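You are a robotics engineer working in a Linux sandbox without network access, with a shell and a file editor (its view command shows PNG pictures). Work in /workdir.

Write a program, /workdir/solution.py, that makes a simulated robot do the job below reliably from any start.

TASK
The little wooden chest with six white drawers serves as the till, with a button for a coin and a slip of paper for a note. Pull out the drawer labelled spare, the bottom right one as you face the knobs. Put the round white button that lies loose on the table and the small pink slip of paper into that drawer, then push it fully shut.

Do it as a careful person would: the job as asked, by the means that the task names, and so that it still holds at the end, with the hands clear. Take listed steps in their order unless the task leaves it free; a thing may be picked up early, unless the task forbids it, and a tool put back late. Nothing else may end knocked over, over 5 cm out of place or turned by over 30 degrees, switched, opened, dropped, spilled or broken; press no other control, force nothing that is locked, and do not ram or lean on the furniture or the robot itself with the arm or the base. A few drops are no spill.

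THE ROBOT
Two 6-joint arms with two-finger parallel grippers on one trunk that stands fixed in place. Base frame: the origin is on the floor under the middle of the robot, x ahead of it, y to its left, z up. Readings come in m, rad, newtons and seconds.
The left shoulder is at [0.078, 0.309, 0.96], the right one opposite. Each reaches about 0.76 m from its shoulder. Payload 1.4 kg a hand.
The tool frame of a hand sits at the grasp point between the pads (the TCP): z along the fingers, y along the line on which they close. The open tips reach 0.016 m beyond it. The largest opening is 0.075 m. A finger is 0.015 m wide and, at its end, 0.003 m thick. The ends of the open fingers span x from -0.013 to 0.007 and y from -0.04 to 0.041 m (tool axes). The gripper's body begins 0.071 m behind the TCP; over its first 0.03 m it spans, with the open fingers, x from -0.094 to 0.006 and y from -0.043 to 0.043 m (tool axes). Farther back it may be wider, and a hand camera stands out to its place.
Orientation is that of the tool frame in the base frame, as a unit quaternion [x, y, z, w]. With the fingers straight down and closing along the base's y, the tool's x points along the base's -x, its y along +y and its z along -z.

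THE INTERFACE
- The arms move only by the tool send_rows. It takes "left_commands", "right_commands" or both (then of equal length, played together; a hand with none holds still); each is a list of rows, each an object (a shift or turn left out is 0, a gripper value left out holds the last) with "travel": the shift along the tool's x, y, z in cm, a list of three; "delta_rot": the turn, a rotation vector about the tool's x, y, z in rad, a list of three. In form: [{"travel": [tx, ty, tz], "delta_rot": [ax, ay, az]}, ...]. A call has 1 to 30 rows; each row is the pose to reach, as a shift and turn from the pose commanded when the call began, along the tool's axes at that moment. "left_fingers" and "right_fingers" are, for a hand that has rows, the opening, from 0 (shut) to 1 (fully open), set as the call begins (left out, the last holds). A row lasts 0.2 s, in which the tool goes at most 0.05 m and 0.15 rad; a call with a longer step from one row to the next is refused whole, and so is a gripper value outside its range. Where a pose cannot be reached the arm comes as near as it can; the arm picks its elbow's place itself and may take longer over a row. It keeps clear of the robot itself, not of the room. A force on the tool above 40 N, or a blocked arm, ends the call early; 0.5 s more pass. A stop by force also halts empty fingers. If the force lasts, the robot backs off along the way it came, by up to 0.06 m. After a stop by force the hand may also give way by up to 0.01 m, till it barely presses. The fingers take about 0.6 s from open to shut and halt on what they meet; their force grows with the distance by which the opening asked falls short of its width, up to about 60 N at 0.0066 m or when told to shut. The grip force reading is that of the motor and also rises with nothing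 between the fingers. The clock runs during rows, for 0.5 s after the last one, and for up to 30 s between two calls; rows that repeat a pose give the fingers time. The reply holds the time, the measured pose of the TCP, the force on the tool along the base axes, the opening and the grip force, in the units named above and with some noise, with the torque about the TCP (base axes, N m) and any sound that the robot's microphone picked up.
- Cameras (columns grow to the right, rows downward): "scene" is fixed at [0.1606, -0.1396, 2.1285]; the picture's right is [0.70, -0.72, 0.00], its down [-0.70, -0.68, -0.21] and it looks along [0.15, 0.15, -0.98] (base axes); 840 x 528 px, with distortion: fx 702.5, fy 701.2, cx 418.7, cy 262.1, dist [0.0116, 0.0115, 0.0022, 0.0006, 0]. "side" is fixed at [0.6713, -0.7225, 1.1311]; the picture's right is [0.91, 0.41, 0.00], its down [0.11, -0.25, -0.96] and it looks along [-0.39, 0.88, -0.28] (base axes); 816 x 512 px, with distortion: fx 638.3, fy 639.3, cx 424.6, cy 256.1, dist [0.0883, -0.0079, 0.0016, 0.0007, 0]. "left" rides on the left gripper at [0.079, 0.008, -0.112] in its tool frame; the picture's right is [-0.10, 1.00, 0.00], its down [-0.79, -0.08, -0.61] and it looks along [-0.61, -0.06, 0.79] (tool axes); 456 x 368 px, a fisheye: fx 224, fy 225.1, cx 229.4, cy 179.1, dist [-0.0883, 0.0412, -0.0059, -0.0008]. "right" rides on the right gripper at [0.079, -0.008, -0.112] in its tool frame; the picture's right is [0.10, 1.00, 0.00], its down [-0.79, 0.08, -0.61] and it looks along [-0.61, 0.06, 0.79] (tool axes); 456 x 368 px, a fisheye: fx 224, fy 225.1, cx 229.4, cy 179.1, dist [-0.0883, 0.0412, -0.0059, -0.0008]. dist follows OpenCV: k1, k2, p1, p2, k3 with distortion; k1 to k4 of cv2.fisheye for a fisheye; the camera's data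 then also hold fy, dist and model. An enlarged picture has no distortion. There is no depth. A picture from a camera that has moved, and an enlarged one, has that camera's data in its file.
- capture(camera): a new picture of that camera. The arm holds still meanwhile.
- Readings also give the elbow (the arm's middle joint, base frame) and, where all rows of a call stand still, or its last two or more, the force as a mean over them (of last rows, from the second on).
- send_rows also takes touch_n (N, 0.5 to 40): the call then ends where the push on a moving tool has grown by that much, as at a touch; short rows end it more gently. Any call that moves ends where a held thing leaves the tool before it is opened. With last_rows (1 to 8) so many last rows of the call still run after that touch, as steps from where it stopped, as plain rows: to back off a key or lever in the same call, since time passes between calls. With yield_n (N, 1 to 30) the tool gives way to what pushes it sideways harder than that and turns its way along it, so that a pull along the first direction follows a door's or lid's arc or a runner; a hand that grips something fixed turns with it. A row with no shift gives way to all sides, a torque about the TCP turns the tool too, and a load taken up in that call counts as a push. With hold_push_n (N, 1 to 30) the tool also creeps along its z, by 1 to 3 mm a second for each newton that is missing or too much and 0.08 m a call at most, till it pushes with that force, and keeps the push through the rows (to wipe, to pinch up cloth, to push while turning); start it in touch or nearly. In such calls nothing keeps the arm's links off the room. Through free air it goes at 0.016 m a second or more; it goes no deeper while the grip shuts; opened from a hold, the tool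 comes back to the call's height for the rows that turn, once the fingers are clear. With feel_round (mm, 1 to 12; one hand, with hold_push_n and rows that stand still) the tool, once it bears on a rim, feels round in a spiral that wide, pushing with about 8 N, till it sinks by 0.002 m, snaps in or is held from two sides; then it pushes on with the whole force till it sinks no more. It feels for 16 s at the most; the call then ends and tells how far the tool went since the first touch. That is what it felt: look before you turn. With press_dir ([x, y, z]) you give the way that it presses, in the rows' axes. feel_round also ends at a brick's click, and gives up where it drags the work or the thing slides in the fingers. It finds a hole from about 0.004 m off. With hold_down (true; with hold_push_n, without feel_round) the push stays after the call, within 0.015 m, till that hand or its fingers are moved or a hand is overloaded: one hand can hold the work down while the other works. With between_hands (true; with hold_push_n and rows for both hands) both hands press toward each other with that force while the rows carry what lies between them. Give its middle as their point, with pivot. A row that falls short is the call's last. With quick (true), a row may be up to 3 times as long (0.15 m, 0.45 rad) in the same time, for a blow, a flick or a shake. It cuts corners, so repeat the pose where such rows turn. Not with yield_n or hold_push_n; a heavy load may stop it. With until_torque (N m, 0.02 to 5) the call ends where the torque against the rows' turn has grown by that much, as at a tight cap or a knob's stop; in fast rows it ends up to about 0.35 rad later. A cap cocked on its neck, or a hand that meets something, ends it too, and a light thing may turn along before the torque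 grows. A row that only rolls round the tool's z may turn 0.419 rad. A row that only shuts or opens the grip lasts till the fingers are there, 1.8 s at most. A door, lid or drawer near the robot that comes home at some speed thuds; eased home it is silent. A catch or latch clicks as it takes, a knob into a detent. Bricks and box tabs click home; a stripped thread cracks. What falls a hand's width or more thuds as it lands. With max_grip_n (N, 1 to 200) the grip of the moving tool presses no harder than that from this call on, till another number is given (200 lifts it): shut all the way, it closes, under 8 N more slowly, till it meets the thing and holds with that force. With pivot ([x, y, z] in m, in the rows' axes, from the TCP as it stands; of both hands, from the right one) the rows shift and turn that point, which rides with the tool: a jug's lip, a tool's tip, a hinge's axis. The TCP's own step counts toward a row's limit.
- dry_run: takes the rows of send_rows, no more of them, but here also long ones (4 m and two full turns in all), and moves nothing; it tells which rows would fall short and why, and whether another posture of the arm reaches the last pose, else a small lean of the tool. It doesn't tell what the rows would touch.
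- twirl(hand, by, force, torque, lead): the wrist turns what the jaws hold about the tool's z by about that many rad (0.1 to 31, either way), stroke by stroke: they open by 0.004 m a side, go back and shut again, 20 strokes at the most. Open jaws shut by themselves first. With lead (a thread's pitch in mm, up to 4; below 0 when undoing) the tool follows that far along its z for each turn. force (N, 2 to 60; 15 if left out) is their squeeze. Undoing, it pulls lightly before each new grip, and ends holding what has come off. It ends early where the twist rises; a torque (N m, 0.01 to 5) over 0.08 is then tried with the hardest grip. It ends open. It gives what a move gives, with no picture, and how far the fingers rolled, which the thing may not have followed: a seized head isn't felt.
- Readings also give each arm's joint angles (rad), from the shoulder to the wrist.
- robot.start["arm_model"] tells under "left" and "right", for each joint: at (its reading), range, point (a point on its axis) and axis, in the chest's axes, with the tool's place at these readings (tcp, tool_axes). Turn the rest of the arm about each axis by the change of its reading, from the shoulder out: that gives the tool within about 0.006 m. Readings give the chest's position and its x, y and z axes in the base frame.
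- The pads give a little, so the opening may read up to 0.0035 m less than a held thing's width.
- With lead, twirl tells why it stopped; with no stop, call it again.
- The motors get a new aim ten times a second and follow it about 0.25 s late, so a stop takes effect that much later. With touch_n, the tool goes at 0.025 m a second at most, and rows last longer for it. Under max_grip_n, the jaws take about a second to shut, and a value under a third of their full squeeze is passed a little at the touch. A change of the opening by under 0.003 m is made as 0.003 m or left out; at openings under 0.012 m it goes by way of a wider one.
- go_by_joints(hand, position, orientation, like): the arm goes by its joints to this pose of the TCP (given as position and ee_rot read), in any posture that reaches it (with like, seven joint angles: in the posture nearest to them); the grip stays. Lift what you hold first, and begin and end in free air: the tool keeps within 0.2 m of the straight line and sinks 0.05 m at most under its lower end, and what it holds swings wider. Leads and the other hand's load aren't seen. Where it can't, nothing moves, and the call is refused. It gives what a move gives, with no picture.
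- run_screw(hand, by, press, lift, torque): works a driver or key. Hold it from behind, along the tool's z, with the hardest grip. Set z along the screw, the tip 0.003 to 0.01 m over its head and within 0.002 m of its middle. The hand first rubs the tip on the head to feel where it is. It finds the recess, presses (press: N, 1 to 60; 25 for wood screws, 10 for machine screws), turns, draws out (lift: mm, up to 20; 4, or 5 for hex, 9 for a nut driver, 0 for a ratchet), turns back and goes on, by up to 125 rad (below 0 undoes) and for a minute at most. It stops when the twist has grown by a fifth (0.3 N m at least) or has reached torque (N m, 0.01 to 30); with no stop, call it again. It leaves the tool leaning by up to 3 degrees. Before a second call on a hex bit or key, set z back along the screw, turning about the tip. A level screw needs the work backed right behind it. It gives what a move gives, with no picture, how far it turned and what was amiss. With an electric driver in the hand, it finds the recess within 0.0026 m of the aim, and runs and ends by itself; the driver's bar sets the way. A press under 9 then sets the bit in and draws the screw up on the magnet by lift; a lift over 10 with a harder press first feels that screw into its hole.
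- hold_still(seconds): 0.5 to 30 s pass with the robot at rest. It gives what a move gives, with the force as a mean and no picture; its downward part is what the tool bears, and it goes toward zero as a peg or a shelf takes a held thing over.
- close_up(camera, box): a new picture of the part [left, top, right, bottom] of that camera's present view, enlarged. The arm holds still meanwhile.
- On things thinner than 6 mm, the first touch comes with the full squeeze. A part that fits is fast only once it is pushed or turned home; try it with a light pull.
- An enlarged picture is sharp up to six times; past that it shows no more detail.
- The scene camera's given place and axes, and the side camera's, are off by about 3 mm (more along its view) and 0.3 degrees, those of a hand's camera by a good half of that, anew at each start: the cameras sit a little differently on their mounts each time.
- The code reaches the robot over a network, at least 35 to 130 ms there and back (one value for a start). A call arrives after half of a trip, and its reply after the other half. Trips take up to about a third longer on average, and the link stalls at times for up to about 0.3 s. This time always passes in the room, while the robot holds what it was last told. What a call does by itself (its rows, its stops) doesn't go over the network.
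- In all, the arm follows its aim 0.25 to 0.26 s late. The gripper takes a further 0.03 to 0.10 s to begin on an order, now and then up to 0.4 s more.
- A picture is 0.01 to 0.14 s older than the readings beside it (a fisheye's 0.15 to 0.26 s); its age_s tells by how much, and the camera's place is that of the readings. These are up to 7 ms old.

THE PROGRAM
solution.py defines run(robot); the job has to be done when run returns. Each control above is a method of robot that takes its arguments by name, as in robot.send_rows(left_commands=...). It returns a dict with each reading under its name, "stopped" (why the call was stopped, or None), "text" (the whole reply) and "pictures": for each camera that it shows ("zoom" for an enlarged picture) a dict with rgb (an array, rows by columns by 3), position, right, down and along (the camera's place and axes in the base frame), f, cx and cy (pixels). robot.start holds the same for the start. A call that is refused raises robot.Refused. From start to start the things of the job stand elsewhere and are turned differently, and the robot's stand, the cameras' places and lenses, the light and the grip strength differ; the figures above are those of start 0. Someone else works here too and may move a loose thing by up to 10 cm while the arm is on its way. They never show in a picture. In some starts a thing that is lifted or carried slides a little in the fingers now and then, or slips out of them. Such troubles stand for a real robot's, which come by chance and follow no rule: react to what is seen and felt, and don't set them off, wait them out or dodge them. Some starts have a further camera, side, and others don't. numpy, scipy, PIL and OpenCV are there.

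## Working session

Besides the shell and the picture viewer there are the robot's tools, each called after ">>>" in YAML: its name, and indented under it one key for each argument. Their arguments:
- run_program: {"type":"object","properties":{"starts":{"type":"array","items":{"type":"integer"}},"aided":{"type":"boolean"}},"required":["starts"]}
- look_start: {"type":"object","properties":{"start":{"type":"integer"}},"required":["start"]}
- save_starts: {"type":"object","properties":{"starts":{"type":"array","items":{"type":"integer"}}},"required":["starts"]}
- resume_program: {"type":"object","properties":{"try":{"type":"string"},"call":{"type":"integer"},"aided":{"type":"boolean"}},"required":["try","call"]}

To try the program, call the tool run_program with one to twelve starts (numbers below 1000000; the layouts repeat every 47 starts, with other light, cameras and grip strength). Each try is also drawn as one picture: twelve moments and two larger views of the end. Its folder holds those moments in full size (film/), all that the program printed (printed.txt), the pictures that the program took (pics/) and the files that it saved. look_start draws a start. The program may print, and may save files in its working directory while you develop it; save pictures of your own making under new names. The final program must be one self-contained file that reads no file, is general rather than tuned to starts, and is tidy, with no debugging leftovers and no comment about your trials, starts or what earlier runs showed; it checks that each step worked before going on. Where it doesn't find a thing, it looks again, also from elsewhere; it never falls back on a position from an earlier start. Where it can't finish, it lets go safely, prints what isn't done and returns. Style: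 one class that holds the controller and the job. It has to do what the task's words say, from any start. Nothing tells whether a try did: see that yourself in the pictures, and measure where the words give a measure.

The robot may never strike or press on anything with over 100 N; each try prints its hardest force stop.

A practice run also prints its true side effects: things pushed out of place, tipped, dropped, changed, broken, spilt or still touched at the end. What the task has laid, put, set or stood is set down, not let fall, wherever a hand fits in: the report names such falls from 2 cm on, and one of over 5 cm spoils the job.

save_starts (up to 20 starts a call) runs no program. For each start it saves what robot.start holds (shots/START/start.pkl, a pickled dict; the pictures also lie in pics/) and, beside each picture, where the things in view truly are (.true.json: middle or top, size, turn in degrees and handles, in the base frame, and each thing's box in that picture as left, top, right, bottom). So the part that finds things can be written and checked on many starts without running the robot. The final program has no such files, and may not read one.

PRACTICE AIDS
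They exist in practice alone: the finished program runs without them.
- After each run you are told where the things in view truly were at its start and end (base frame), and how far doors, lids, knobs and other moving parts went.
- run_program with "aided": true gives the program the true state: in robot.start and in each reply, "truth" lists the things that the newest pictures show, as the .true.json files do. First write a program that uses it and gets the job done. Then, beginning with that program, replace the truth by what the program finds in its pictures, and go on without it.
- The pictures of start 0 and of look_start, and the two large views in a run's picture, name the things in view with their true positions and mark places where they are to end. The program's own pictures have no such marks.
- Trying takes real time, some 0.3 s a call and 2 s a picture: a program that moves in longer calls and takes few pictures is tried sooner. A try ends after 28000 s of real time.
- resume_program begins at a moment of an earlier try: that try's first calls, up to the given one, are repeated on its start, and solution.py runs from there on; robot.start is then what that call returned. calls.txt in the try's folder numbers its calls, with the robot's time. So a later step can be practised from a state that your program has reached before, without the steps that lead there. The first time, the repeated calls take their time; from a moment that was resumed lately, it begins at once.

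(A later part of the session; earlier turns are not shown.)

View /tmp/a.png

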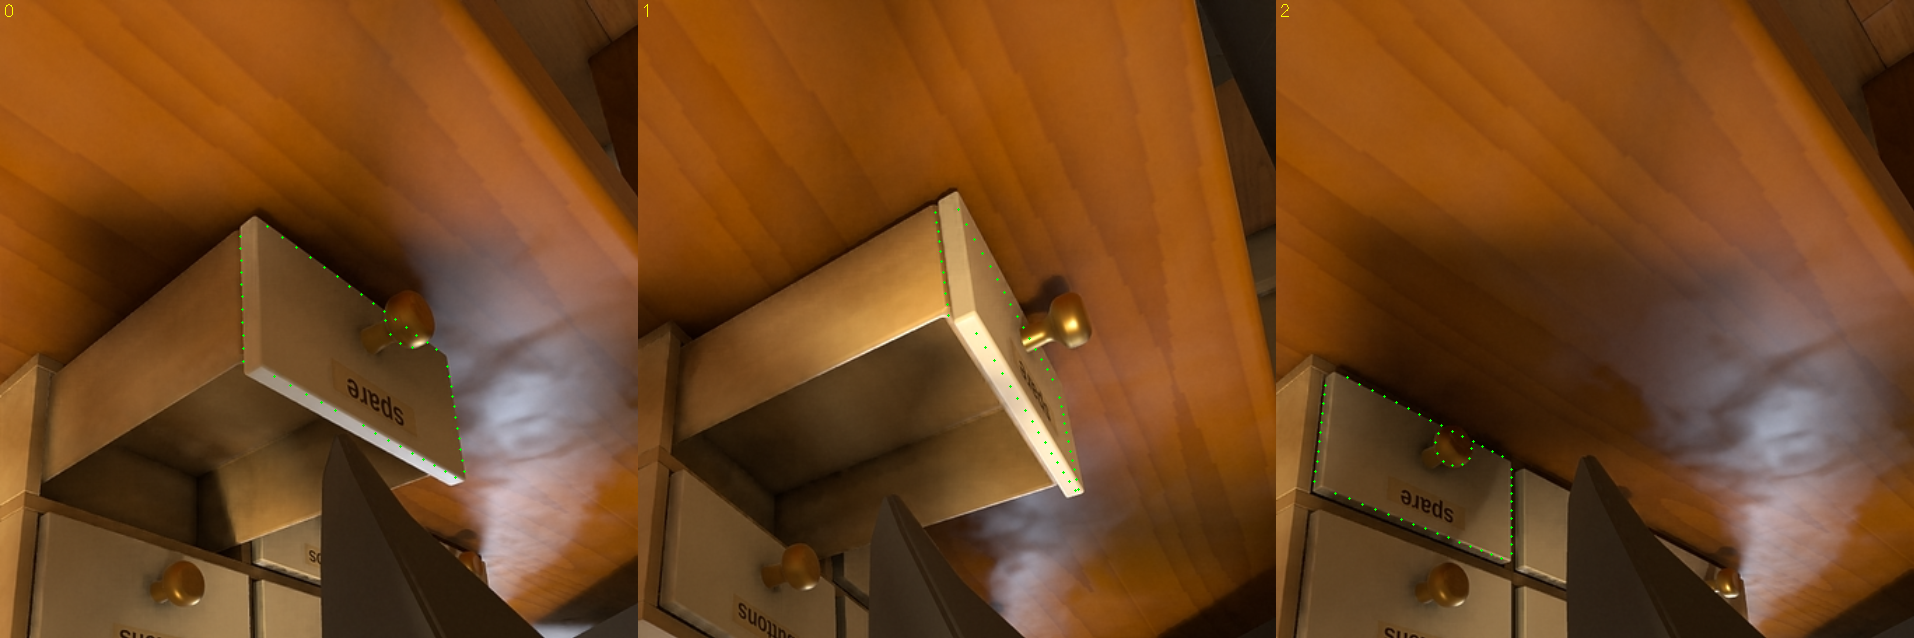

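```bash
cd /workdir; cat solution.py; wc -l dev/till.py; sed -n 1,400p dev/till.py
```

```text
import sys;sys.path.insert(0,'/workdir/dev')
from spy import *
Dev.SNAP=('grip','relax')
def run(robot): go(robot)
1054 dev/till.py
"""Put the loose white button and the pink slip into the chest's spare drawer, and push it shut.

The right hand does the work. Poses are kept in the chest's frame: its origin is on the table under
the middle of the spare drawer's front, x to the right, y into the chest, z up. The arm's readings
are corrected by matching the chest's outlines in the pictures of the hand's camera.
"""
import functools
import itertools

import cv2
import numpy as np
from scipy.spatial.transform import Rotation

X, Y, Z = np.eye(3)

# The things of the job (m).
TABLE_Z = 0.76
CASE_LO, CASE_HI = np.array([-0.263, 0.0, 0.0]), np.array([0.055, 0.13, 0.118])
COLUMNS, ROWS = (0.0, -0.104, -0.208), (0.0, 0.056)
FACE_HALF, FACE_Y, FACE_LO, FACE_HI = 0.048, -0.0046, 0.0076, 0.0558
KNOB, KNOB_RADII = np.array([0.0, -0.0188, 0.0253]), np.array([0.0079, 0.0058, 0.0079])
INNER_HALF, WALL_TOP, FLOOR_Z, DRAWN_OUT = 0.043, 0.052, 0.010, 0.094
BUTTON, SLIP = "button", "slip"
BUTTON_RADIUS, SLIP_HALF = 0.011, np.array([0.025, 0.015])
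THICKNESS = {BUTTON: 0.004, SLIP: 0.0005}

# Where the work is done: the slip is taken where it juts over the table's edge, right of the chest.
STATION_X, OVERHANG = 0.2, 0.018
SLIP_RESTS = [(x, y) for y in (-0.115, -0.08, -0.04) for x in (0.19, 0.15)]
BUTTON_RESTS = [(0.16, -0.035), (0.21, -0.04), (0.16, -0.11), (0.22, -0.11)]
APART = 0.052

# Places to look from: the fingertips, their heading and their pitch.
CHEST_VIEWS = [((0.0, -0.10, 0.19), 90, 20), ((0.12, -0.09, 0.17), 125, 25)]
EDGE_VIEWS = [((0.12, -0.085, 0.11), 140, 12), ((0.06, -0.085, 0.14), 130, 15)]
TABLE_VIEWS = [((0.08, -0.085, 0.15), 100, 15), ((0.18, 0.03, 0.14), 100, 40), ((-0.07, -0.06, 0.15), 130, 15),
               ((0.22, -0.1, 0.13), 80, 20), ((0.0, -0.07, 0.15), 90, 30)]
FRONT_VIEWS = [((0.08, -0.09, 0.09), 125, 30), ((0.1, -0.06, 0.12), 135, 25)]
INSIDE_VIEWS = [((0.0, -0.01, 0.15), 90, 20), ((0.02, -0.03, 0.15), 120, 20)]
HEADINGS = sorted(range(-20, 181, 10), key=lambda heading: abs(heading - 108))

# The robot.
BEAM_LO, BEAM_HI = np.array([-0.08, -0.435, 0.795]), np.array([0.167, 0.435, 0.87])
JOINTS = [0, 1, 3, 4, 5, 6]
MAX_OPENING = 0.075
FIELD = np.radians(60)
TIP = np.array([0.0, 0.0, 0.016])
FINGER_PROFILE = np.array([(-0.0334, 0.0, -0.0223), (-0.0075, 0.0, 0.0156), (0.006, 0.0, 0.0156),
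                           (0.006, 0.0026, 0.0156), (0.006, 0.0073, -0.011), (0.006, 0.0194, -0.04)])

# Expected errors: of the camera's mount; of the six joints and the chest's place; the joints' play.
MOUNT_SD = np.array([0.003, 0.003, 0.003, 0.0017, 0.0017, 0.0035])
OFFSET_SD = np.r_[np.radians([1.0, 1.3, 1.6, 3.0, 2.5, 3.5]), 0.012, 0.012, 0.007, np.radians(2.0)]
PLAY_SD = np.radians([0.25, 0.25, 0.3, 0.5, 0.5, 0.6])


# ---------------------------------------------------------------- geometry

def turn(vector):
    return Rotation.from_rotvec(vector).as_matrix()


def turn_of(matrix):
    return Rotation.from_matrix(matrix).as_rotvec()


def frame(rotation=np.eye(3), origin=(0.0, 0.0, 0.0)):
    pose = np.eye(4)
    pose[:3, :3], pose[:3, 3] = rotation, origin
    return pose


def inverse(pose):
    return frame(pose[:3, :3].T, -pose[:3, :3].T @ pose[:3, 3])


def carry(pose, points):
    return np.asarray(points) @ pose[:3, :3].T + pose[:3, 3]


def shifted(pose, by):
    return frame(pose[:3, :3], pose[:3, 3] + by)


def nudged(pose, change):
    """The pose after a turn and a shift (six numbers) in its own axes."""
    return pose @ frame(turn(change[:3]), change[3:])


def unit(vectors):
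    return vectors / (np.linalg.norm(vectors, axis=-1, keepdims=True) + 1e-12)


def between(first, last, step, angle=0.11):
    """Poses on the straight way from first (left out) to last, at most step and angle apart."""
    shift, spin = last[:3, 3] - first[:3, 3], turn_of(last[:3, :3] @ first[:3, :3].T)
    count = int(max(1, np.ceil(np.linalg.norm(shift) / step), np.ceil(np.linalg.norm(spin) / angle)))
    return [frame(turn(spin * k / count) @ first[:3, :3], first[:3, 3] + shift * k / count)
            for k in range(1, count + 1)]


def through(poses, step, angle=0.11):
    """Poses along the straight legs that join these, the first one left out."""
    return [pose for first, last in zip(poses, poses[1:]) for pose in between(first, last, step, angle)]


def hand_pose(tips, heading, pitch, roll=0.0, lean=0.0):
    """The pose with the fingertips at tips. In degrees: the fingers swing from straight down by
    pitch toward heading (90 is toward the chest), lean to its left, and roll about their length."""
    heading, pitch, roll, lean = np.radians([heading, pitch, roll, lean])
    rotation = turn(Z * heading) @ turn(X * lean) @ turn(-Y * pitch) @ np.diag([-1.0, 1.0, -1.0]) @ turn(Z * roll)
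    return frame(rotation, np.asarray(tips, float) - rotation @ TIP)


def touch_pose(point, heading, pitch, lean=0.0):
    """As hand_pose, with the lowest edge of the fingertips at the point."""
    pose = hand_pose(point, heading, pitch, 0.0, lean)
    return shifted(pose, -0.006 * np.sign(pitch) * pose[:3, 0])


def approach(pose, distance=0.04):
    """The poses by which the hand comes to this one along its fingers."""
    return [shifted(pose, -pose[:3, 2] * back) for back in (distance, distance / 2, 0.0)]


def spaced(corners, step):
    """Points along a path with these corners, at most step apart."""
    return np.array([corners[0]] + [pose[:2, 3] for pose in through([frame(origin=(*c, 0.0)) for c in corners], step)])


@functools.lru_cache
def hand_points(opening):
    """Points on the right hand's surface, in tool axes."""
    points = []
    depths = (0.016, 0.008, 0.0, -0.01, -0.02, -0.03, -0.04, -0.05, -0.06)
    backs = (-0.006, -0.014, -0.02, -0.028, -0.037, -0.046, -0.058, -0.088, -0.097)
    for z, back in zip(depths, backs):
        outer = opening / 2 + np.interp(-z, (-0.016, 0.01, 0.053), (0.003, 0.0085, 0.026))
        points += [(x, y, z) for x in np.linspace(back, 0.006, 3 + int(-back / 0.012)) for y in (-outer, outer)]
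        points += [(x, y * opening, z) for x in (back, 0.006) for y in ((-0.5, 0.5) if z >= 0 else (-0.5, 0.0, 0.5))]
    for z, half in ((-0.06, opening / 2 + 0.027), (-0.073, max(0.043, opening / 2 + 0.027)), (-0.092, 0.043)):
        points += [(x, y, z) for x in np.linspace(-0.097, 0.006, 7) for y in np.linspace(-half, half, 6)]
    points += [(-0.044 + 0.03 * np.cos(a), 0.03 * np.sin(a), z)
               for a in np.arange(8) * np.pi / 4 for z in (-0.12, -0.15, -0.18)]
    points += [(x, -0.008, -0.116) for x in (0.0, 0.02, 0.04, 0.06)]
    points += [(x, y, z) for x, z in ((0.071, -0.119), (0.09, -0.103), (0.103, -0.122), (0.085, -0.138))
               for y in (-0.021, 0.005)]
    return np.array(points)


@functools.lru_cache
def chest_boxes(drawn):
    """Low and high corners of boxes round the spare drawer's knob, the case, the other knobs and
    the spare drawer's walls."""
    boxes = []
    for x, z in itertools.product(COLUMNS, ROWS):
        centre = KNOB + (x, -drawn if x == z == 0 else 0.0, z)
        boxes.append((centre - KNOB_RADII, centre + (KNOB_RADII[0], FACE_Y - KNOB[1], KNOB_RADII[2])))
    boxes += [(CASE_LO + Y * FACE_Y, CASE_HI),
              ((-FACE_HALF, FACE_Y - drawn, 0.0), (FACE_HALF, 0.003 - drawn, FACE_HI)),
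              ((-FACE_HALF, -drawn, 0.0), (-INNER_HALF, 0.01, WALL_TOP)),
              ((INNER_HALF, -drawn, 0.0), (FACE_HALF, 0.01, WALL_TOP))]
    return np.array(boxes)


def box_distance(points, boxes):
    """The least distance of any point from any box; below zero inside one."""
    boxes = np.asarray(boxes)
    outside = np.maximum(boxes[:, None, 0] - points, points - boxes[:, None, 1])
    return (np.linalg.norm(np.maximum(outside, 0), axis=-1) + np.minimum(outside.max(-1), 0)).min()


def behind_box(points, eye, low, high):
    """Which points lie in the box or behind it, seen from eye."""
    rays = points - eye
    rays = np.where(np.abs(rays) < 1e-9, 1e-9, rays)
    first, second = (low - eye) / rays, (high - eye) / rays
    enter, leave = np.minimum(first, second).max(-1), np.maximum(first, second).min(-1)
    return (enter < leave) & (enter < 1) & (leave > 0)


def behind_hand(points, eye, opening):
    """Which points the fingers or the gripper's body hide from the hand's camera (all in tool axes)."""
    hidden = np.zeros(points.shape[:-1], bool)
    reach = np.linalg.norm(points - eye, axis=-1)
    rays = unit(points - eye)
    for distance in np.arange(0.07, 0.16, 0.005):
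        x, y, z = np.moveaxis(eye + rays * distance, -1, 0)
        out = np.abs(y) - opening / 2
        finger = ((z < 0.019) & (z > -0.06) & (x < 0.009 + np.clip(-0.3 * z, 0, 0.01)) & (x > np.minimum(z, 0) - 0.018)
                  & (out > -0.0025) & (out < 0.005 + 0.3 * (0.016 - z)))
        hidden |= (finger | (z < -0.053) & (x < 0.02) & (np.abs(y) < 0.065)) & (distance < reach)
    return hidden


# ---------------------------------------------------------------- outlines
# An outline is an array with a row for each point: its place, the edge's direction there, and the
# direction toward the edge's lighter side (zero where that depends on the light).

def straight_edge(first, last, lighter, step=0.006):
    first, last = np.array(first, float), np.array(last, float)
    count = max(2, int(np.linalg.norm(last - first) / step))
    return [(first + (last - first) * (k + 0.5) / count, unit(last - first), lighter) for k in range(count)]


def finger_outline(opening):
    edges = []
    for side in (-1, 1):
        corners = (FINGER_PROFILE + Y * opening / 2) * (1, side, 1)
        for first, last, lighter in zip(corners, corners[1:], (-side * Y, -side * Y, Z, side * Y, side * Y)):
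            edges += straight_edge(first, last, lighter, 0.0025)
    return np.array(edges)


def drawer_outline(eye, place):
    """The face and the knob of the drawer that is shifted by place from the shut spare one."""
    eye, near = eye - place, FACE_HALF - 0.003
    edges = straight_edge((-near, FACE_Y, FACE_LO), (near, FACE_Y, FACE_LO), Z)
    if place[2] == 0 or eye[2] < FACE_HI + 0.03:
        edges += straight_edge((-near, FACE_Y, FACE_HI), (near, FACE_Y, FACE_HI), -Z)
    for side in (-1, 1):
        x = side * FACE_HALF
        y = FACE_Y if (eye[0] - x) * side < 0 else 0.0
        edges += straight_edge((x, y, FACE_LO + 0.002), (x, y, FACE_HI - 0.002), -side * X, 0.004)
    view = unit((eye - KNOB) / KNOB_RADII)
    across = unit(np.cross(view, Z))
    upward = np.cross(view, across)
    for angle in np.arange(12) * np.pi / 6:
        radius = (across * np.cos(angle) + upward * np.sin(angle)) * KNOB_RADII
        point = KNOB + radius
        x, _, z = point + (point - eye) * (FACE_Y - point[1]) / (point[1] - eye[1])
        if FACE_LO + 0.002 < z < FACE_HI - 0.003 and abs(x) < near and np.hypot(x, z - KNOB[2]) > 0.005:
            edges.append((point, unit((upward * np.cos(angle) - across * np.sin(angle)) * KNOB_RADII), unit(radius)))
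    return [(point + place, along, lighter) for point, along, lighter in edges]


def chest_outline(eye, drawn):
    """The edges of the chest that show from eye, apart from those of the spare drawer."""
    edges = []
    for x, z in list(itertools.product(COLUMNS, ROWS))[1:]:
        edges += drawer_outline(eye, np.array([x, 0.0, z]))
    (left, _, _), (right, back, top) = CASE_LO, CASE_HI
    if eye[2] > top + 0.015:
        edges += straight_edge((left, 0, top), (right, 0, top), Y)
    if eye[2] > top + 0.04:
        edges += straight_edge((left, back, top), (right, back, top), 0 * Y, 0.01)
        if eye[0] < right - 0.01:
            edges += straight_edge((right, 0, top), (right, back, top), 0 * X)
    if eye[0] > right + 0.025:
        edges += straight_edge((right, 0, 0), (right, back, 0), Z, 0.004)
        edges += straight_edge((right, back, 0), (right, back, top), 0 * Y)
    edges = np.array(edges)
    if drawn == 0:
        return np.concatenate([edges, drawer_outline(eye, np.zeros(3))])
    return edges[~behind_box(edges[:, 0], eye, (-0.052, -drawn - 0.026, 0.004), (0.052, -0.003, 0.057))]


def flat_outline(thing, angle):
    """Points on the rim of the button or the slip as it lies, and the outward directions there."""
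    if thing == BUTTON:
        angles = np.arange(24) * np.pi / 12
        outward = np.c_[np.cos(angles), np.sin(angles)]
        return outward * BUTTON_RADIUS, outward
    rim = [((side, along), (side, 0)) for side in (-1, 1) for along in np.linspace(-0.7, 0.7, 5)]
    rim += [((along, side), (0, side)) for side in (-1, 1) for along in np.linspace(-0.82, 0.82, 7)]
    rim, spin = np.array(rim), turn(Z * angle)[:2, :2]
    return (rim[:, 0] * SLIP_HALF) @ spin.T, rim[:, 1] @ spin.T


# ---------------------------------------------------------------- pictures

def camera_pose(picture):
    axes = np.array([picture["right"], picture["down"], picture["along"]]).T
    return frame(Rotation.from_matrix(axes).as_matrix(), picture["position"])


def project(picture, local):
    """Pixels of points that are given in the camera's axes."""
    x, y, z = np.moveaxis(local, -1, 0)
    d = picture.get("dist")
    if picture.get("model") == "fisheye":
        r = np.hypot(x, y) + 1e-9
        t = np.minimum(np.arctan2(r, z), 1.5)
        k = t * (1 + d[0] * t**2 + d[1] * t**4 + d[2] * t**6 + d[3] * t**8) / r
        x, y = x * k, y * k
    else:
        x, y = x / np.maximum(z, 1e-3), y / np.maximum(z, 1e-3)
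        if d is not None:
            r2 = np.minimum(x * x + y * y, 1.5)
            k = 1 + d[0] * r2 + d[1] * r2**2 + d[4] * r2**3
            x, y = (x * k + 2 * d[2] * x * y + d[3] * (r2 + 2 * x * x),
                    y * k + 2 * d[3] * x * y + d[2] * (r2 + 2 * y * y))
    return np.stack([picture["cx"] + picture["f"] * x, picture["cy"] + picture.get("fy", picture["f"]) * y], -1)


def sample(image, pixels):
    """Values of a float image at these pixels; NaN outside it."""
    pixels = np.clip(pixels, -9, 9999).astype(np.float32)
    return cv2.remap(image, pixels[..., 0], pixels[..., 1], cv2.INTER_LINEAR,
                     borderMode=cv2.BORDER_CONSTANT, borderValue=(np.nan,) * 3)


def lightness(picture, weights, blur):
    return cv2.GaussianBlur(picture["rgb"].astype(np.float32) @ np.float32(weights) + 10, (0, 0), blur)


def colours_at(picture, camera, points, blur=0.6):
    """Logarithms of red, green and blue at these points."""
    image = cv2.GaussianBlur(picture["rgb"].astype(np.float32), (0, 0), blur)
    return np.log(sample(image, project(picture, carry(inverse(camera), points))) + 12)


def level_grid(low, high, z, cell):
    x, y = np.meshgrid(np.arange(low[0], high[0], cell), np.arange(low[1], high[1], cell))
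    return np.stack([x, y, np.full_like(x, z)], -1)


def outline_in_picture(picture, camera, outline):
    """An outline's pixels, its normals toward the lighter side, and where that side is known."""
    points, along, lighter = outline.transpose(1, 0, 2)
    view = inverse(camera)
    pixels = project(picture, carry(view, points))
    along = unit(project(picture, carry(view, points + 1e-3 * along)) - pixels)
    normals = np.c_[-along[:, 1], along[:, 0]]
    side = ((project(picture, carry(view, points + 1e-3 * lighter)) - pixels) * normals).sum(1)
    return pixels, normals * np.where(side < 0, -1, 1)[:, None], lighter.any(1)


def edge_strength(image, pixels, reach, signed):
    """How well the image rises from pixels - reach to pixels + reach, at most 1."""
    high, low = sample(image, pixels + reach), sample(image, pixels - reach)
    rise = np.nan_to_num(10 * (high - low) / (high + low))
    return np.clip(np.where(signed, rise, 0.5 * np.abs(rise)), -1, 1)


def nearest_edges(image, pixels, normals, signed, reach):
    """For each pixel, how far along its normal the best step in the image lies, and whether there is one."""
    steps = np.arange(-reach, reach + 0.01, 0.25)
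    track = pixels[:, None] + steps[None, :, None] * normals[:, None]
    rise = np.nan_to_num(sample(image, track + 0.8 * normals[:, None]) - sample(image, track - 0.8 * normals[:, None]))
    level = np.nan_to_num(sample(image, track), nan=1e3).mean(1, keepdims=True)
    rise = np.where(signed[:, None], rise, np.abs(rise)) / level
    peak = np.zeros_like(rise)
    peak[:, 1:-1] = rise[:, 1:-1] * ((rise[:, 1:-1] >= rise[:, :-2]) & (rise[:, 1:-1] >= rise[:, 2:]))
    best = (np.sqrt(np.maximum(peak, 0)) * np.exp(-0.5 * (steps / reach) ** 2)).argmax(1)
    return steps[best], peak[np.arange(len(best)), best] > 0.03


def fit_outline(picture, weights, outline, camera, prior, change):
    """Refine a guess at the camera's error, so that the outline falls on the picture's edges.
    Returns the share of the outline that does, the error and its spread."""
    stiffness, nudges = np.linalg.inv(prior), 1e-5 * np.eye(6)[:, None]
    per_mm = picture["f"] * 1e-3 / np.median(carry(inverse(camera), outline[:, 0])[:, 2])
    for reach in (5.0, 4.0, 3.0, 2.0, 1.5, 1.5):
        image, moved = lightness(picture, weights, max(0.8, 0.2 * reach * per_mm)), nudged(camera, change)
        pixels, normals, signed = outline_in_picture(picture, moved, outline)
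        misses, found = nearest_edges(image, pixels, normals, signed, reach * per_mm + 1)
        local = carry(inverse(moved), outline[:, 0])
        drift = project(picture, local - np.cross(nudges[..., :3], local) - nudges[..., 3:]) - pixels
        rates = (drift * normals).sum(-1).T / 1e-5
        noise, step = max(0.5, 0.25 * reach * per_mm), np.zeros(6)
        for _ in range(6):
            left = misses - rates @ step
            trust = found / (noise**2 + left**2) / 8
            normal = rates.T @ (rates * trust[:, None]) + stiffness
            step = np.linalg.solve(normal, rates.T @ (trust * misses) - stiffness @ change)
        change = change + step
    return (found & (np.abs(left) < max(1.0, 0.8 * per_mm))).mean(), change, np.linalg.inv(normal)


def rough_camera_errors(picture, outline, camera, prior):
    """A few good guesses at the camera's error, by a random search that narrows down."""
    local = carry(inverse(camera), outline[:, 0])
    per_mm = picture["f"] * 1e-3 / np.median(local[:, 2])
    _, normals, signed = outline_in_picture(picture, camera, outline)
    random = np.random.default_rng(0)
    guesses, spread = np.zeros((1, 6)), 1.5 * prior
    for width, best in ((4.0, 400), (3.0, 100), (2.0, 40), (1.5, 5)):
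        guesses = np.repeat(guesses, 4000 // len(guesses), 0) + random.multivariate_normal(np.zeros(6), spread, 4000)
        image = lightness(picture, (0, 0.25, 1), max(1.0, 0.6 * width * per_mm))
        pixels = project(picture, local - np.cross(guesses[:, None, :3], local) - guesses[:, None, 3:])
        scores = edge_strength(image, pixels, width * per_mm * normals, signed).mean(1)
        guesses, spread = guesses[np.argsort(-scores)[:best]], prior * (width / 14) ** 2
    return guesses


def chest_in_picture(picture):
    """Find the chest's top in a fixed camera's picture: a smooth oblong with an edge all round.
    Returns how well it fits, and x, y and yaw of the chest's frame, with the knobs toward the robot."""
    cell, half = 0.003, 0.6
    length, width = np.round((CASE_HI - CASE_LO)[:2] / cell).astype(int).tolist()
    grid = level_grid((-half, -half), (half, half), 0.0, cell)
    middle = np.array([0.42, 0.0, TABLE_Z + CASE_HI[2]])
    top, found = colours_at(picture, camera_pose(picture), grid + middle), []

    def edges(view, along, apart):
        step = np.nan_to_num(np.roll(view, -1, 0) - np.roll(view, 1, 0))
        strength = cv2.blur(np.minimum(5 * np.linalg.norm(cv2.blur(step, (9, 1)), axis=2), 1), (along - 8, 1))
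        return np.roll(strength, apart // 2, 0) + np.roll(strength, -(apart // 2), 0)
```

```bash
cd /workdir; sed -n 400,760p dev/till.py
```

```text
    for yaw in np.radians(np.arange(-179.0, 0.0, 2.0)):
        spin = cv2.getRotationMatrix2D((half / cell, half / cell), np.degrees(yaw), 1)
        view = cv2.warpAffine(top, spin, top.shape[1::-1], borderValue=(np.nan,) * 3)
        rough = sum(weight * np.linalg.norm(np.roll(view, 1, axis) - np.roll(view, -1, axis), axis=2)
                    for axis, weight in ((0, 1.7), (1, 3.3)))
        rough = cv2.blur(np.minimum(np.nan_to_num(rough, nan=1), 1), (length - 8, width - 8))
        score = 0.3 * edges(view, length, width) + 0.2 * edges(view.transpose(1, 0, 2), width, length).T - 0.7 * rough
        score = cv2.GaussianBlur(score, (0, 0), 0.6) * (np.linalg.norm(grid, axis=2) < 0.35)
        place = middle + turn(Z * yaw) @ (grid.reshape(-1, 3)[score.argmax()] - (CASE_LO + CASE_HI) / 2)
        found.append((score.max(), place[0], place[1], yaw))
    return max(found)


def match_flat(view, thing, angles, cell, reach):
    """The best place of a thing that is lighter than its ground, in a plan view of log colours.
    Returns how much of its rim shows, its row and column, and its angle."""
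    pad = int((np.linalg.norm(SLIP_HALF) + reach) / cell) + 1
    padded = np.pad(view, ((pad, pad), (pad, pad), (0, 0)), constant_values=np.nan).transpose(2, 0, 1).copy()
    height, width = view.shape[:2]
    pink = cv2.blur(np.nan_to_num(view @ np.float32([1, -2, 1]) - 0.03), (int(0.013 / cell),) * 2) > 0

    def window(offset):
        column, row = pad + np.round(offset / cell).astype(int)
        return padded[:, row:row + height, column:column + width]

    found = []
    for angle in angles:
        points, outward = flat_outline(thing, angle)
        rises = np.array([(window(point - reach * normal) - window(point + reach * normal)).max(0)
                          for point, normal in zip(points, outward)])
        score = np.nansum(np.tanh(rises / 0.25), 0) / np.maximum(np.isfinite(rises).sum(0), 0.8 * len(points))
        score = cv2.GaussianBlur(score, (0, 0), 0.35 * reach / cell) * (pink == (thing == SLIP))
        found.append((score.max(), *np.unravel_index(score.argmax(), score.shape), angle))
    return max(found)


class Till:
    """The controller of the right arm, and the job."""

    def __init__(self, robot):
        self.robot, self.reading = robot, robot.start
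        model = robot.start["arm_model"]["right"]
        trunk = frame(np.array(robot.start["chest axes"]).T, robot.start["chest position"])
        self.home = np.array(model["at"])[JOINTS]
        self.limits = np.array(model["range"])[JOINTS]
        self.pivots = carry(trunk, np.array(model["point"])[JOINTS])
        self.axes = unit(np.array(model["axis"])[JOINTS] @ trunk[:3, :3].T)
        self.tool = trunk @ frame(Rotation.from_matrix(np.array(model["tool_axes"]).T).as_matrix(), model["tcp"])
        self.lens = robot.start["pictures"]["right"]
        self.mount = inverse(self.read_pose()) @ camera_pose(self.lens)
        self.aim = self.read_pose()
        self.state = self.spread = self.seen_at = None
        self.drawn = 0.0
        self.edge = -1.0
        self.load = np.zeros((0, 3))
        self.spots = {BUTTON: None, SLIP: None}
        self.stowed = set()

    # ------------------------------------------------------------ the arm's model

    def joints(self):
        return np.array(self.reading["right_joint angles"])[JOINTS]

    def opening(self):
        return self.reading["right_grip_width"]

    def read_pose(self, hand="right"):
        return frame(Rotation.from_quat(self.reading[hand + "_ee_rot"]).as_matrix(), self.reading[hand + "_position"])

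    def forward(self, joints):
        """The tool's pose, and the joints' pivots and axes, in the base frame."""
        pose, pivots, axes = np.eye(4), [], []
        for axis, pivot, rotation in zip(self.axes, self.pivots, turn(self.axes * (joints - self.home)[:, None])):
            pivots.append(pose[:3, :3] @ pivot + pose[:3, 3])
            axes.append(pose[:3, :3] @ axis)
            pose = pose @ frame(rotation, pivot - rotation @ pivot)
        return pose @ self.tool, np.array(pivots), np.array(axes)

    def reset_calibration(self, x, y, yaw):
        """The state holds six joint offsets, the chest's x, y, z and yaw, and the play of the six joints."""
        self.state = np.r_[np.zeros(6), x, y, TABLE_Z, yaw, np.zeros(6)]
        self.spread = np.diag(np.r_[OFFSET_SD, PLAY_SD] ** 2)
        self.seen_at = self.joints()

    def chest(self, state=None):
        state = self.state if state is None else state
        return frame(turn(Z * state[9]), state[6:9])

    def fading(self, joints):
        """What is left of the play that was last seen, once the arm has moved to these joints."""
        return np.exp(-np.linalg.norm(joints - self.seen_at) / 0.5)

    def true_joints(self, joints, state=None):
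        state = self.state if state is None else state
        return joints + state[:6] + state[10:] * self.fading(joints)

    def pose(self, state=None):
        """Where the right hand truly is."""
        joints = self.joints()
        error = self.forward(self.true_joints(joints, state))[0] @ inverse(self.forward(joints)[0])
        return inverse(self.chest(state)) @ error @ self.read_pose()

    def tips(self):
        return carry(self.pose(), TIP)

    def solve(self, goal, joints):
        """The joint readings near these that put the hand at goal, and how far they fall short."""
        goal = self.chest() @ goal
        for _ in range(30):
            pose, pivots, axes = self.forward(self.true_joints(joints))
            error = np.r_[goal[:3, 3] - pose[:3, 3], 0.2 * turn_of(goal[:3, :3] @ pose[:3, :3].T)]
            if np.linalg.norm(error) < 5e-5:
                break
            jacobian = np.vstack([np.cross(axes, pose[:3, 3] - pivots).T, 0.2 * axes.T])
            step = jacobian.T @ np.linalg.solve(jacobian @ jacobian.T + 1e-4 * np.eye(6), error)
            joints = np.clip(joints + step * min(1, 0.5 / np.abs(step).max()), *self.limits.T)
        return joints, np.linalg.norm(error)

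    def within_reach(self, poses, spare=0.07):
        """Whether the arm takes all these poses with some spare angle, and its wrist off the robot's beam."""
        joints = self.home
        for pose in poses:
            joints, short = self.solve(pose, joints)
            if short > 5e-4 or np.any(np.abs(self.limits - joints[:, None]) < spare) \
                    or box_distance(self.forward(joints)[1][3:], [(BEAM_LO, BEAM_HI)]) < 0.065:
                return False
        return True

    def clearance(self, poses, opening, boxes=None):
        """How far the hand and its load stay from the chest, the table and the robot's beam."""
        hand = hand_points(round(opening, 3))
        boxes = chest_boxes(self.drawn) if boxes is None else boxes
        points = np.array([carry(pose, np.r_[hand, self.load]) for pose in poses])
        body = points[:, :len(hand)][:, hand[:, 2] < -0.025].reshape(-1, 3)
        points = points.reshape(-1, 3)
        return min(box_distance(points, boxes), box_distance(body, [((-1, self.edge, -0.04), (1, 1, 0))]),
                   box_distance(carry(self.chest(), points), [(BEAM_LO, BEAM_HI)]) - 0.008)

    def roomiest(self, ways, opening, enough, least, boxes=None):
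        """Of these lists of poses, the first within reach that has enough clearance, or else the one
        with the most. None where even that is under least."""
        tight = []
        for way in ways:
            room = self.clearance(way, opening, boxes)
            if room >= enough and self.within_reach(way):
                return way
            if least <= room < enough:
                tight.append((room, way))
        tight.sort(key=lambda entry: -entry[0])
        return next((way for _, way in tight if self.within_reach(way)), None)

    # ------------------------------------------------------------ moving

    def play(self, hand, steps, **options):
        rows = [{"travel": (100 * step[:3, 3]).tolist(), "delta_rot": turn_of(step[:3, :3]).tolist()} for step in steps]
        self.reading = self.robot.send_rows(**{hand + "_commands": rows}, **options)
        return self.reading["stopped"]

    def send(self, poses, opening=None, **options):
        """Play a row for each pose, as steps from where the hand is. Returns why it stopped, if it did."""
        joints = self.solve(self.pose(), self.joints())[0]
        origin, steps = inverse(self.forward(joints)[0]), []
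        for pose in poses:
            joints = self.solve(pose, joints)[0]
            steps.append(origin @ self.forward(joints)[0])
        if opening is not None:
            options["right_fingers"] = opening / MAX_OPENING
        stopped = self.play("right", steps, **options)
        self.aim = self.read_pose() if stopped else self.aim @ steps[-1]
        return stopped

    def glide(self, goal, step=0.025, **options):
        poses = between(self.pose(), goal, step)
        while len(poses) > 30:
            stopped = self.send(poses[:30], **options)
            if stopped:
                return stopped
            poses = between(self.pose(), goal, step)
        return self.send(poses, **options)

    def settle(self, goal, within=0.001):
        """In free air, correct for the joints' sag and friction till the hand is at the goal."""
        for _ in range(4):
            miss = inverse(self.pose()) @ goal
            if np.linalg.norm(miss[:3, 3]) < within and np.linalg.norm(turn_of(miss[:3, :3])) < 15 * within:
                break
            self.glide(goal)
        self.aim = self.read_pose()

    def strain(self):
        """Since the hand settled: the pose that it would spring to if nothing held it back."""
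        return self.pose() @ inverse(self.read_pose()) @ self.aim

    def relax(self, by):
        """Move off a contact by this much, and let go of the strain in the soft joints first."""
        here = self.pose()
        eased = here @ inverse(self.strain()) @ here
        self.send(between(here, eased, 0.008) + between(eased, shifted(eased, by), 0.008))

    def grip(self, opening, **options):
        return self.send([self.pose()] * 3, opening, **options)

    def travel(self, goal, opening=None):
        """Go to a pose in free air, as low as clears the chest."""
        start = self.pose()
        width = max(self.opening(), opening or 0.0)
        ends = min(0.016, self.clearance([start, goal], width)) - 0.001
        routes = []
        for height in (0.0, 0.05, 0.08, 0.11, 0.15, 0.19):
            raised = [shifted(pose, Z * max(0.0, height - carry(pose, TIP)[2])) for pose in (start, goal)]
            poses = through([start, *raised, goal], 0.015)
            if self.within_reach(poses[2::3], 0.0):
                routes.append((min(ends, self.clearance(poses, width)), -height, [*raised, goal]))
                if routes[-1][0] == ends:
                    break
        if not routes:
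            raise RuntimeError("a place is out of the arm's reach")
        last = start
        for pose in max(routes, key=lambda route: route[:2])[2]:
            if not np.allclose(pose, last, atol=1e-3):
                stopped = self.glide(pose, opening=opening)
                if stopped:
                    return stopped
            last = pose
        if opening is not None and abs(self.opening() - opening) > 0.003:
            self.grip(opening)
        return None

    def swing_aside(self, hand, place):
        """Move a hand at its height, without any calibration, to a place (x, y) in the base frame."""
        here = self.read_pose(hand)
        goal = frame(here[:3, :3], (*place, here[2, 3]))
        self.play(hand, [inverse(here) @ pose for pose in between(here, goal, 0.03)])

    # ------------------------------------------------------------ seeing

    def camera(self, state=None):
        return self.pose(state) @ self.mount

    def zoom(self, points, margin):
        """An enlarged picture of the hand's camera round these points."""
        pixels = project(self.lens, carry(inverse(self.camera()), points))
        height, width = self.lens["rgb"].shape[:2]
        low = np.clip(pixels.min(0) - margin, (30, 5), (width - 90, height - 65))
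        high = np.clip(pixels.max(0) + margin, low + 60, (width - 30, height - 5))
        return self.robot.close_up(camera="right", box=[int(v) for v in (*low, *high)])["pictures"]["zoom"]

    def fit_fingers(self, picture):
        """Correct the camera's place on the hand by where the fingers show in its picture."""
        outline, prior = finger_outline(self.opening()), np.diag(MOUNT_SD**2)
        share, change, _ = max((fit_outline(picture, (1, 0, 0), outline, self.mount, prior, np.r_[0, 0, 0, x, y, 0])
                                for x in (-0.002, 0.002) for y in (-0.002, 0.002)), key=lambda fit: fit[0])
        if share > 0.6:
            self.mount = nudged(self.mount, change)
        return share > 0.6

    def in_sight(self, picture, camera, outline):
        """The part of an outline that lies in the picture and is not behind the hand."""
        local = carry(inverse(camera), outline[:, 0])
        pixels = project(picture, local)
        return outline[~behind_hand(carry(self.mount, local), self.mount[:3, 3], self.opening()) & (local[:, 2] > 0.03)
                       & (pixels > 4).all(1) & (pixels < np.array(picture["rgb"].shape[1::-1]) - 5).all(1)]

    def take_bearings(self):
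        """Match the chest's outlines in the hand's camera, and update the calibration (a Kalman filter)."""
        keep = np.r_[np.ones(10), np.full(6, self.fading(self.joints()))]
        self.state, self.seen_at = self.state * keep, self.joints()
        self.spread = self.spread * np.outer(keep, keep) + np.diag((1 - keep**2) * np.r_[OFFSET_SD, PLAY_SD] ** 2)
        camera = self.camera()
        changes = [inverse(camera) @ self.camera(self.state + step) for step in 1e-5 * np.eye(16)]
        slopes = np.array([np.r_[turn_of(change[:3, :3]), change[:3, 3]] for change in changes]).T / 1e-5
        prior = slopes @ self.spread @ slopes.T
        corners = list(itertools.product((CASE_LO[0], CASE_HI[0]), (-0.02, 0.05), (0.0, CASE_HI[2])))
        picture = self.zoom(corners, 8 + 2 * self.lens["f"] * np.sqrt(prior[0, 0] + prior[1, 1]))
        share, change, spread = self.match_chest(picture, camera, prior)
        if share < 0.55:
            return False
        gain, goal = self.spread @ slopes.T @ np.linalg.inv(prior), nudged(camera, change)
        for _ in range(3):
            miss = inverse(self.camera()) @ goal
            self.state = self.state + gain @ np.r_[turn_of(miss[:3, :3]), miss[:3, 3]]
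        self.spread = self.spread - gain @ (prior - spread) @ gain.T
        return True

    def match_chest(self, picture, camera, prior):
        """The best fit of the chest's outline: the share of it found, the camera's error and its spread."""
        def outline_for(change):
            moved = nudged(camera, change)
            return self.in_sight(picture, moved, chest_outline(moved[:3, 3], self.drawn))

        best = (0.0, np.zeros(6), prior)
        outline = outline_for(best[1])
        if len(outline) >= 60:
            for guess in rough_camera_errors(picture, outline, camera, prior):
                outline = outline_for(guess)
                if len(outline) >= 60:
                    fit = fit_outline(picture, (0, 0.25, 1), outline, camera, prior, guess)
                    best = max(best, fit, key=lambda fit: fit[0])
        return best

    def chest_may_have_moved(self):
        self.spread = self.spread + np.diag(np.r_[np.zeros(6), 0.003, 0.003, 0.0, 0.012, np.zeros(6)] ** 2)

    def plan_view(self, picture, low, high, z, cell):
        """A level patch as the hand's camera sees it: its points, and log colours with NaN where hidden."""
        grid, camera = level_grid(low, high, z, cell), self.camera()
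        per_cell = picture["f"] * cell / np.linalg.norm(grid.mean((0, 1)) - camera[:3, 3])
        view = colours_at(picture, camera, grid, max(0.5, 0.4 * per_cell))
        hidden = behind_hand(carry(inverse(self.pose()), grid), self.mount[:3, 3], self.opening())
        hidden |= unit(grid - camera[:3, 3]) @ camera[:3, 2] < np.cos(FIELD)
        for box_low, box_high in chest_boxes(self.drawn):
            hidden |= behind_box(grid, camera[:3, 3], box_low - 0.001, box_high + 0.001)
        if z < FLOOR_Z:
            hidden |= behind_box(grid, camera[:3, 3], (-FACE_HALF, -self.drawn, 0.0), (FACE_HALF, 0.01, WALL_TOP))
        view[hidden] = np.nan
        return grid, view

    def match_thing(self, thing, picture, low, high, ground, cell, reach, angles):
        """The spot (x, y, angle) where the thing shows within these bounds, or None."""
        grid, view = self.plan_view(picture, low, high, ground + THICKNESS[thing], cell)
        score, row, column, angle = match_flat(view, thing, angles if thing == SLIP else [0.0], cell, reach)
        return np.r_[grid[row, column, :2], angle % np.pi] if score > 0.6 else None

    def look_at(self, thing, spot, ground=0.0):
        """Measure a thing that should lie near the spot in an enlarged picture; None if it is not there."""
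        half = 0.03 if thing == BUTTON else 0.048
        low, high = spot[:2] - half, spot[:2] + half
        picture = self.zoom([(x, y, ground) for x in (low[0], high[0]) for y in (low[1], high[1])], 3)
        spot = self.match_thing(thing, picture, low, high, ground, 0.001, 0.002, np.radians(np.arange(0, 180, 6)))
        if spot is None:
            return None
        angles = spot[2] + np.radians(np.arange(-4.5, 5, 1.5))
        return self.match_thing(thing, picture, spot[:2] - half + 0.012, spot[:2] + half - 0.012, ground, 0.0004, 0.0012, angles)

    def measure_edge(self, picture, x, low, high):
        """How clearly the table's front edge shows near x, for each y in steps from low to high."""
        _, view = self.plan_view(picture, (x - 0.08, low - 0.002), (x + 0.08, high + 0.002), 0.0, 0.0005)
        step = np.nan_to_num(view[6:] - view[:-6])
        strength = np.tanh(np.linalg.norm(cv2.blur(step, (40, 1)), axis=2) / 0.4)
        rows, columns = np.indices(strength.shape, np.float32)
        lines = [np.nan_to_num(sample(strength, np.stack([columns, rows + slope * (columns - columns.mean())], -1))).mean(1)
                 for slope in np.linspace(-0.04, 0.04, 9)]
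        return low - 0.0005 + 0.0005 * np.arange(len(strength)), np.max(lines, 0)

    def measure_drawer(self):
        """How far the spare drawer stands out, by its face and knob; None where they do not show."""
        camera = self.camera()
        picture = self.zoom(list(itertools.product((-0.05, 0.05), (-0.125, 0.0), (0.0, 0.06))), 5)
        per_mm = picture["f"] * 1e-3 / np.linalg.norm(camera[:3, 3] - KNOB)
        image, found = lightness(picture, (0, 0.25, 1), max(0.8, 0.5 * per_mm)), []
        for drawn in np.arange(-0.003, 0.1, 0.0005):
            outline = self.in_sight(picture, camera, np.array(drawer_outline(camera[:3, 3], -Y * drawn)))
            if len(outline) > 25:
                pixels, normals, signed = outline_in_picture(picture, camera, outline)
                found.append((edge_strength(image, pixels[None], per_mm * normals, signed).mean(), drawn))
        score, drawn = max(found, default=(0.0, None))
        return drawn if score > 0.35 else None

    def look_from(self, view):
        goal = hand_pose(*view)
```

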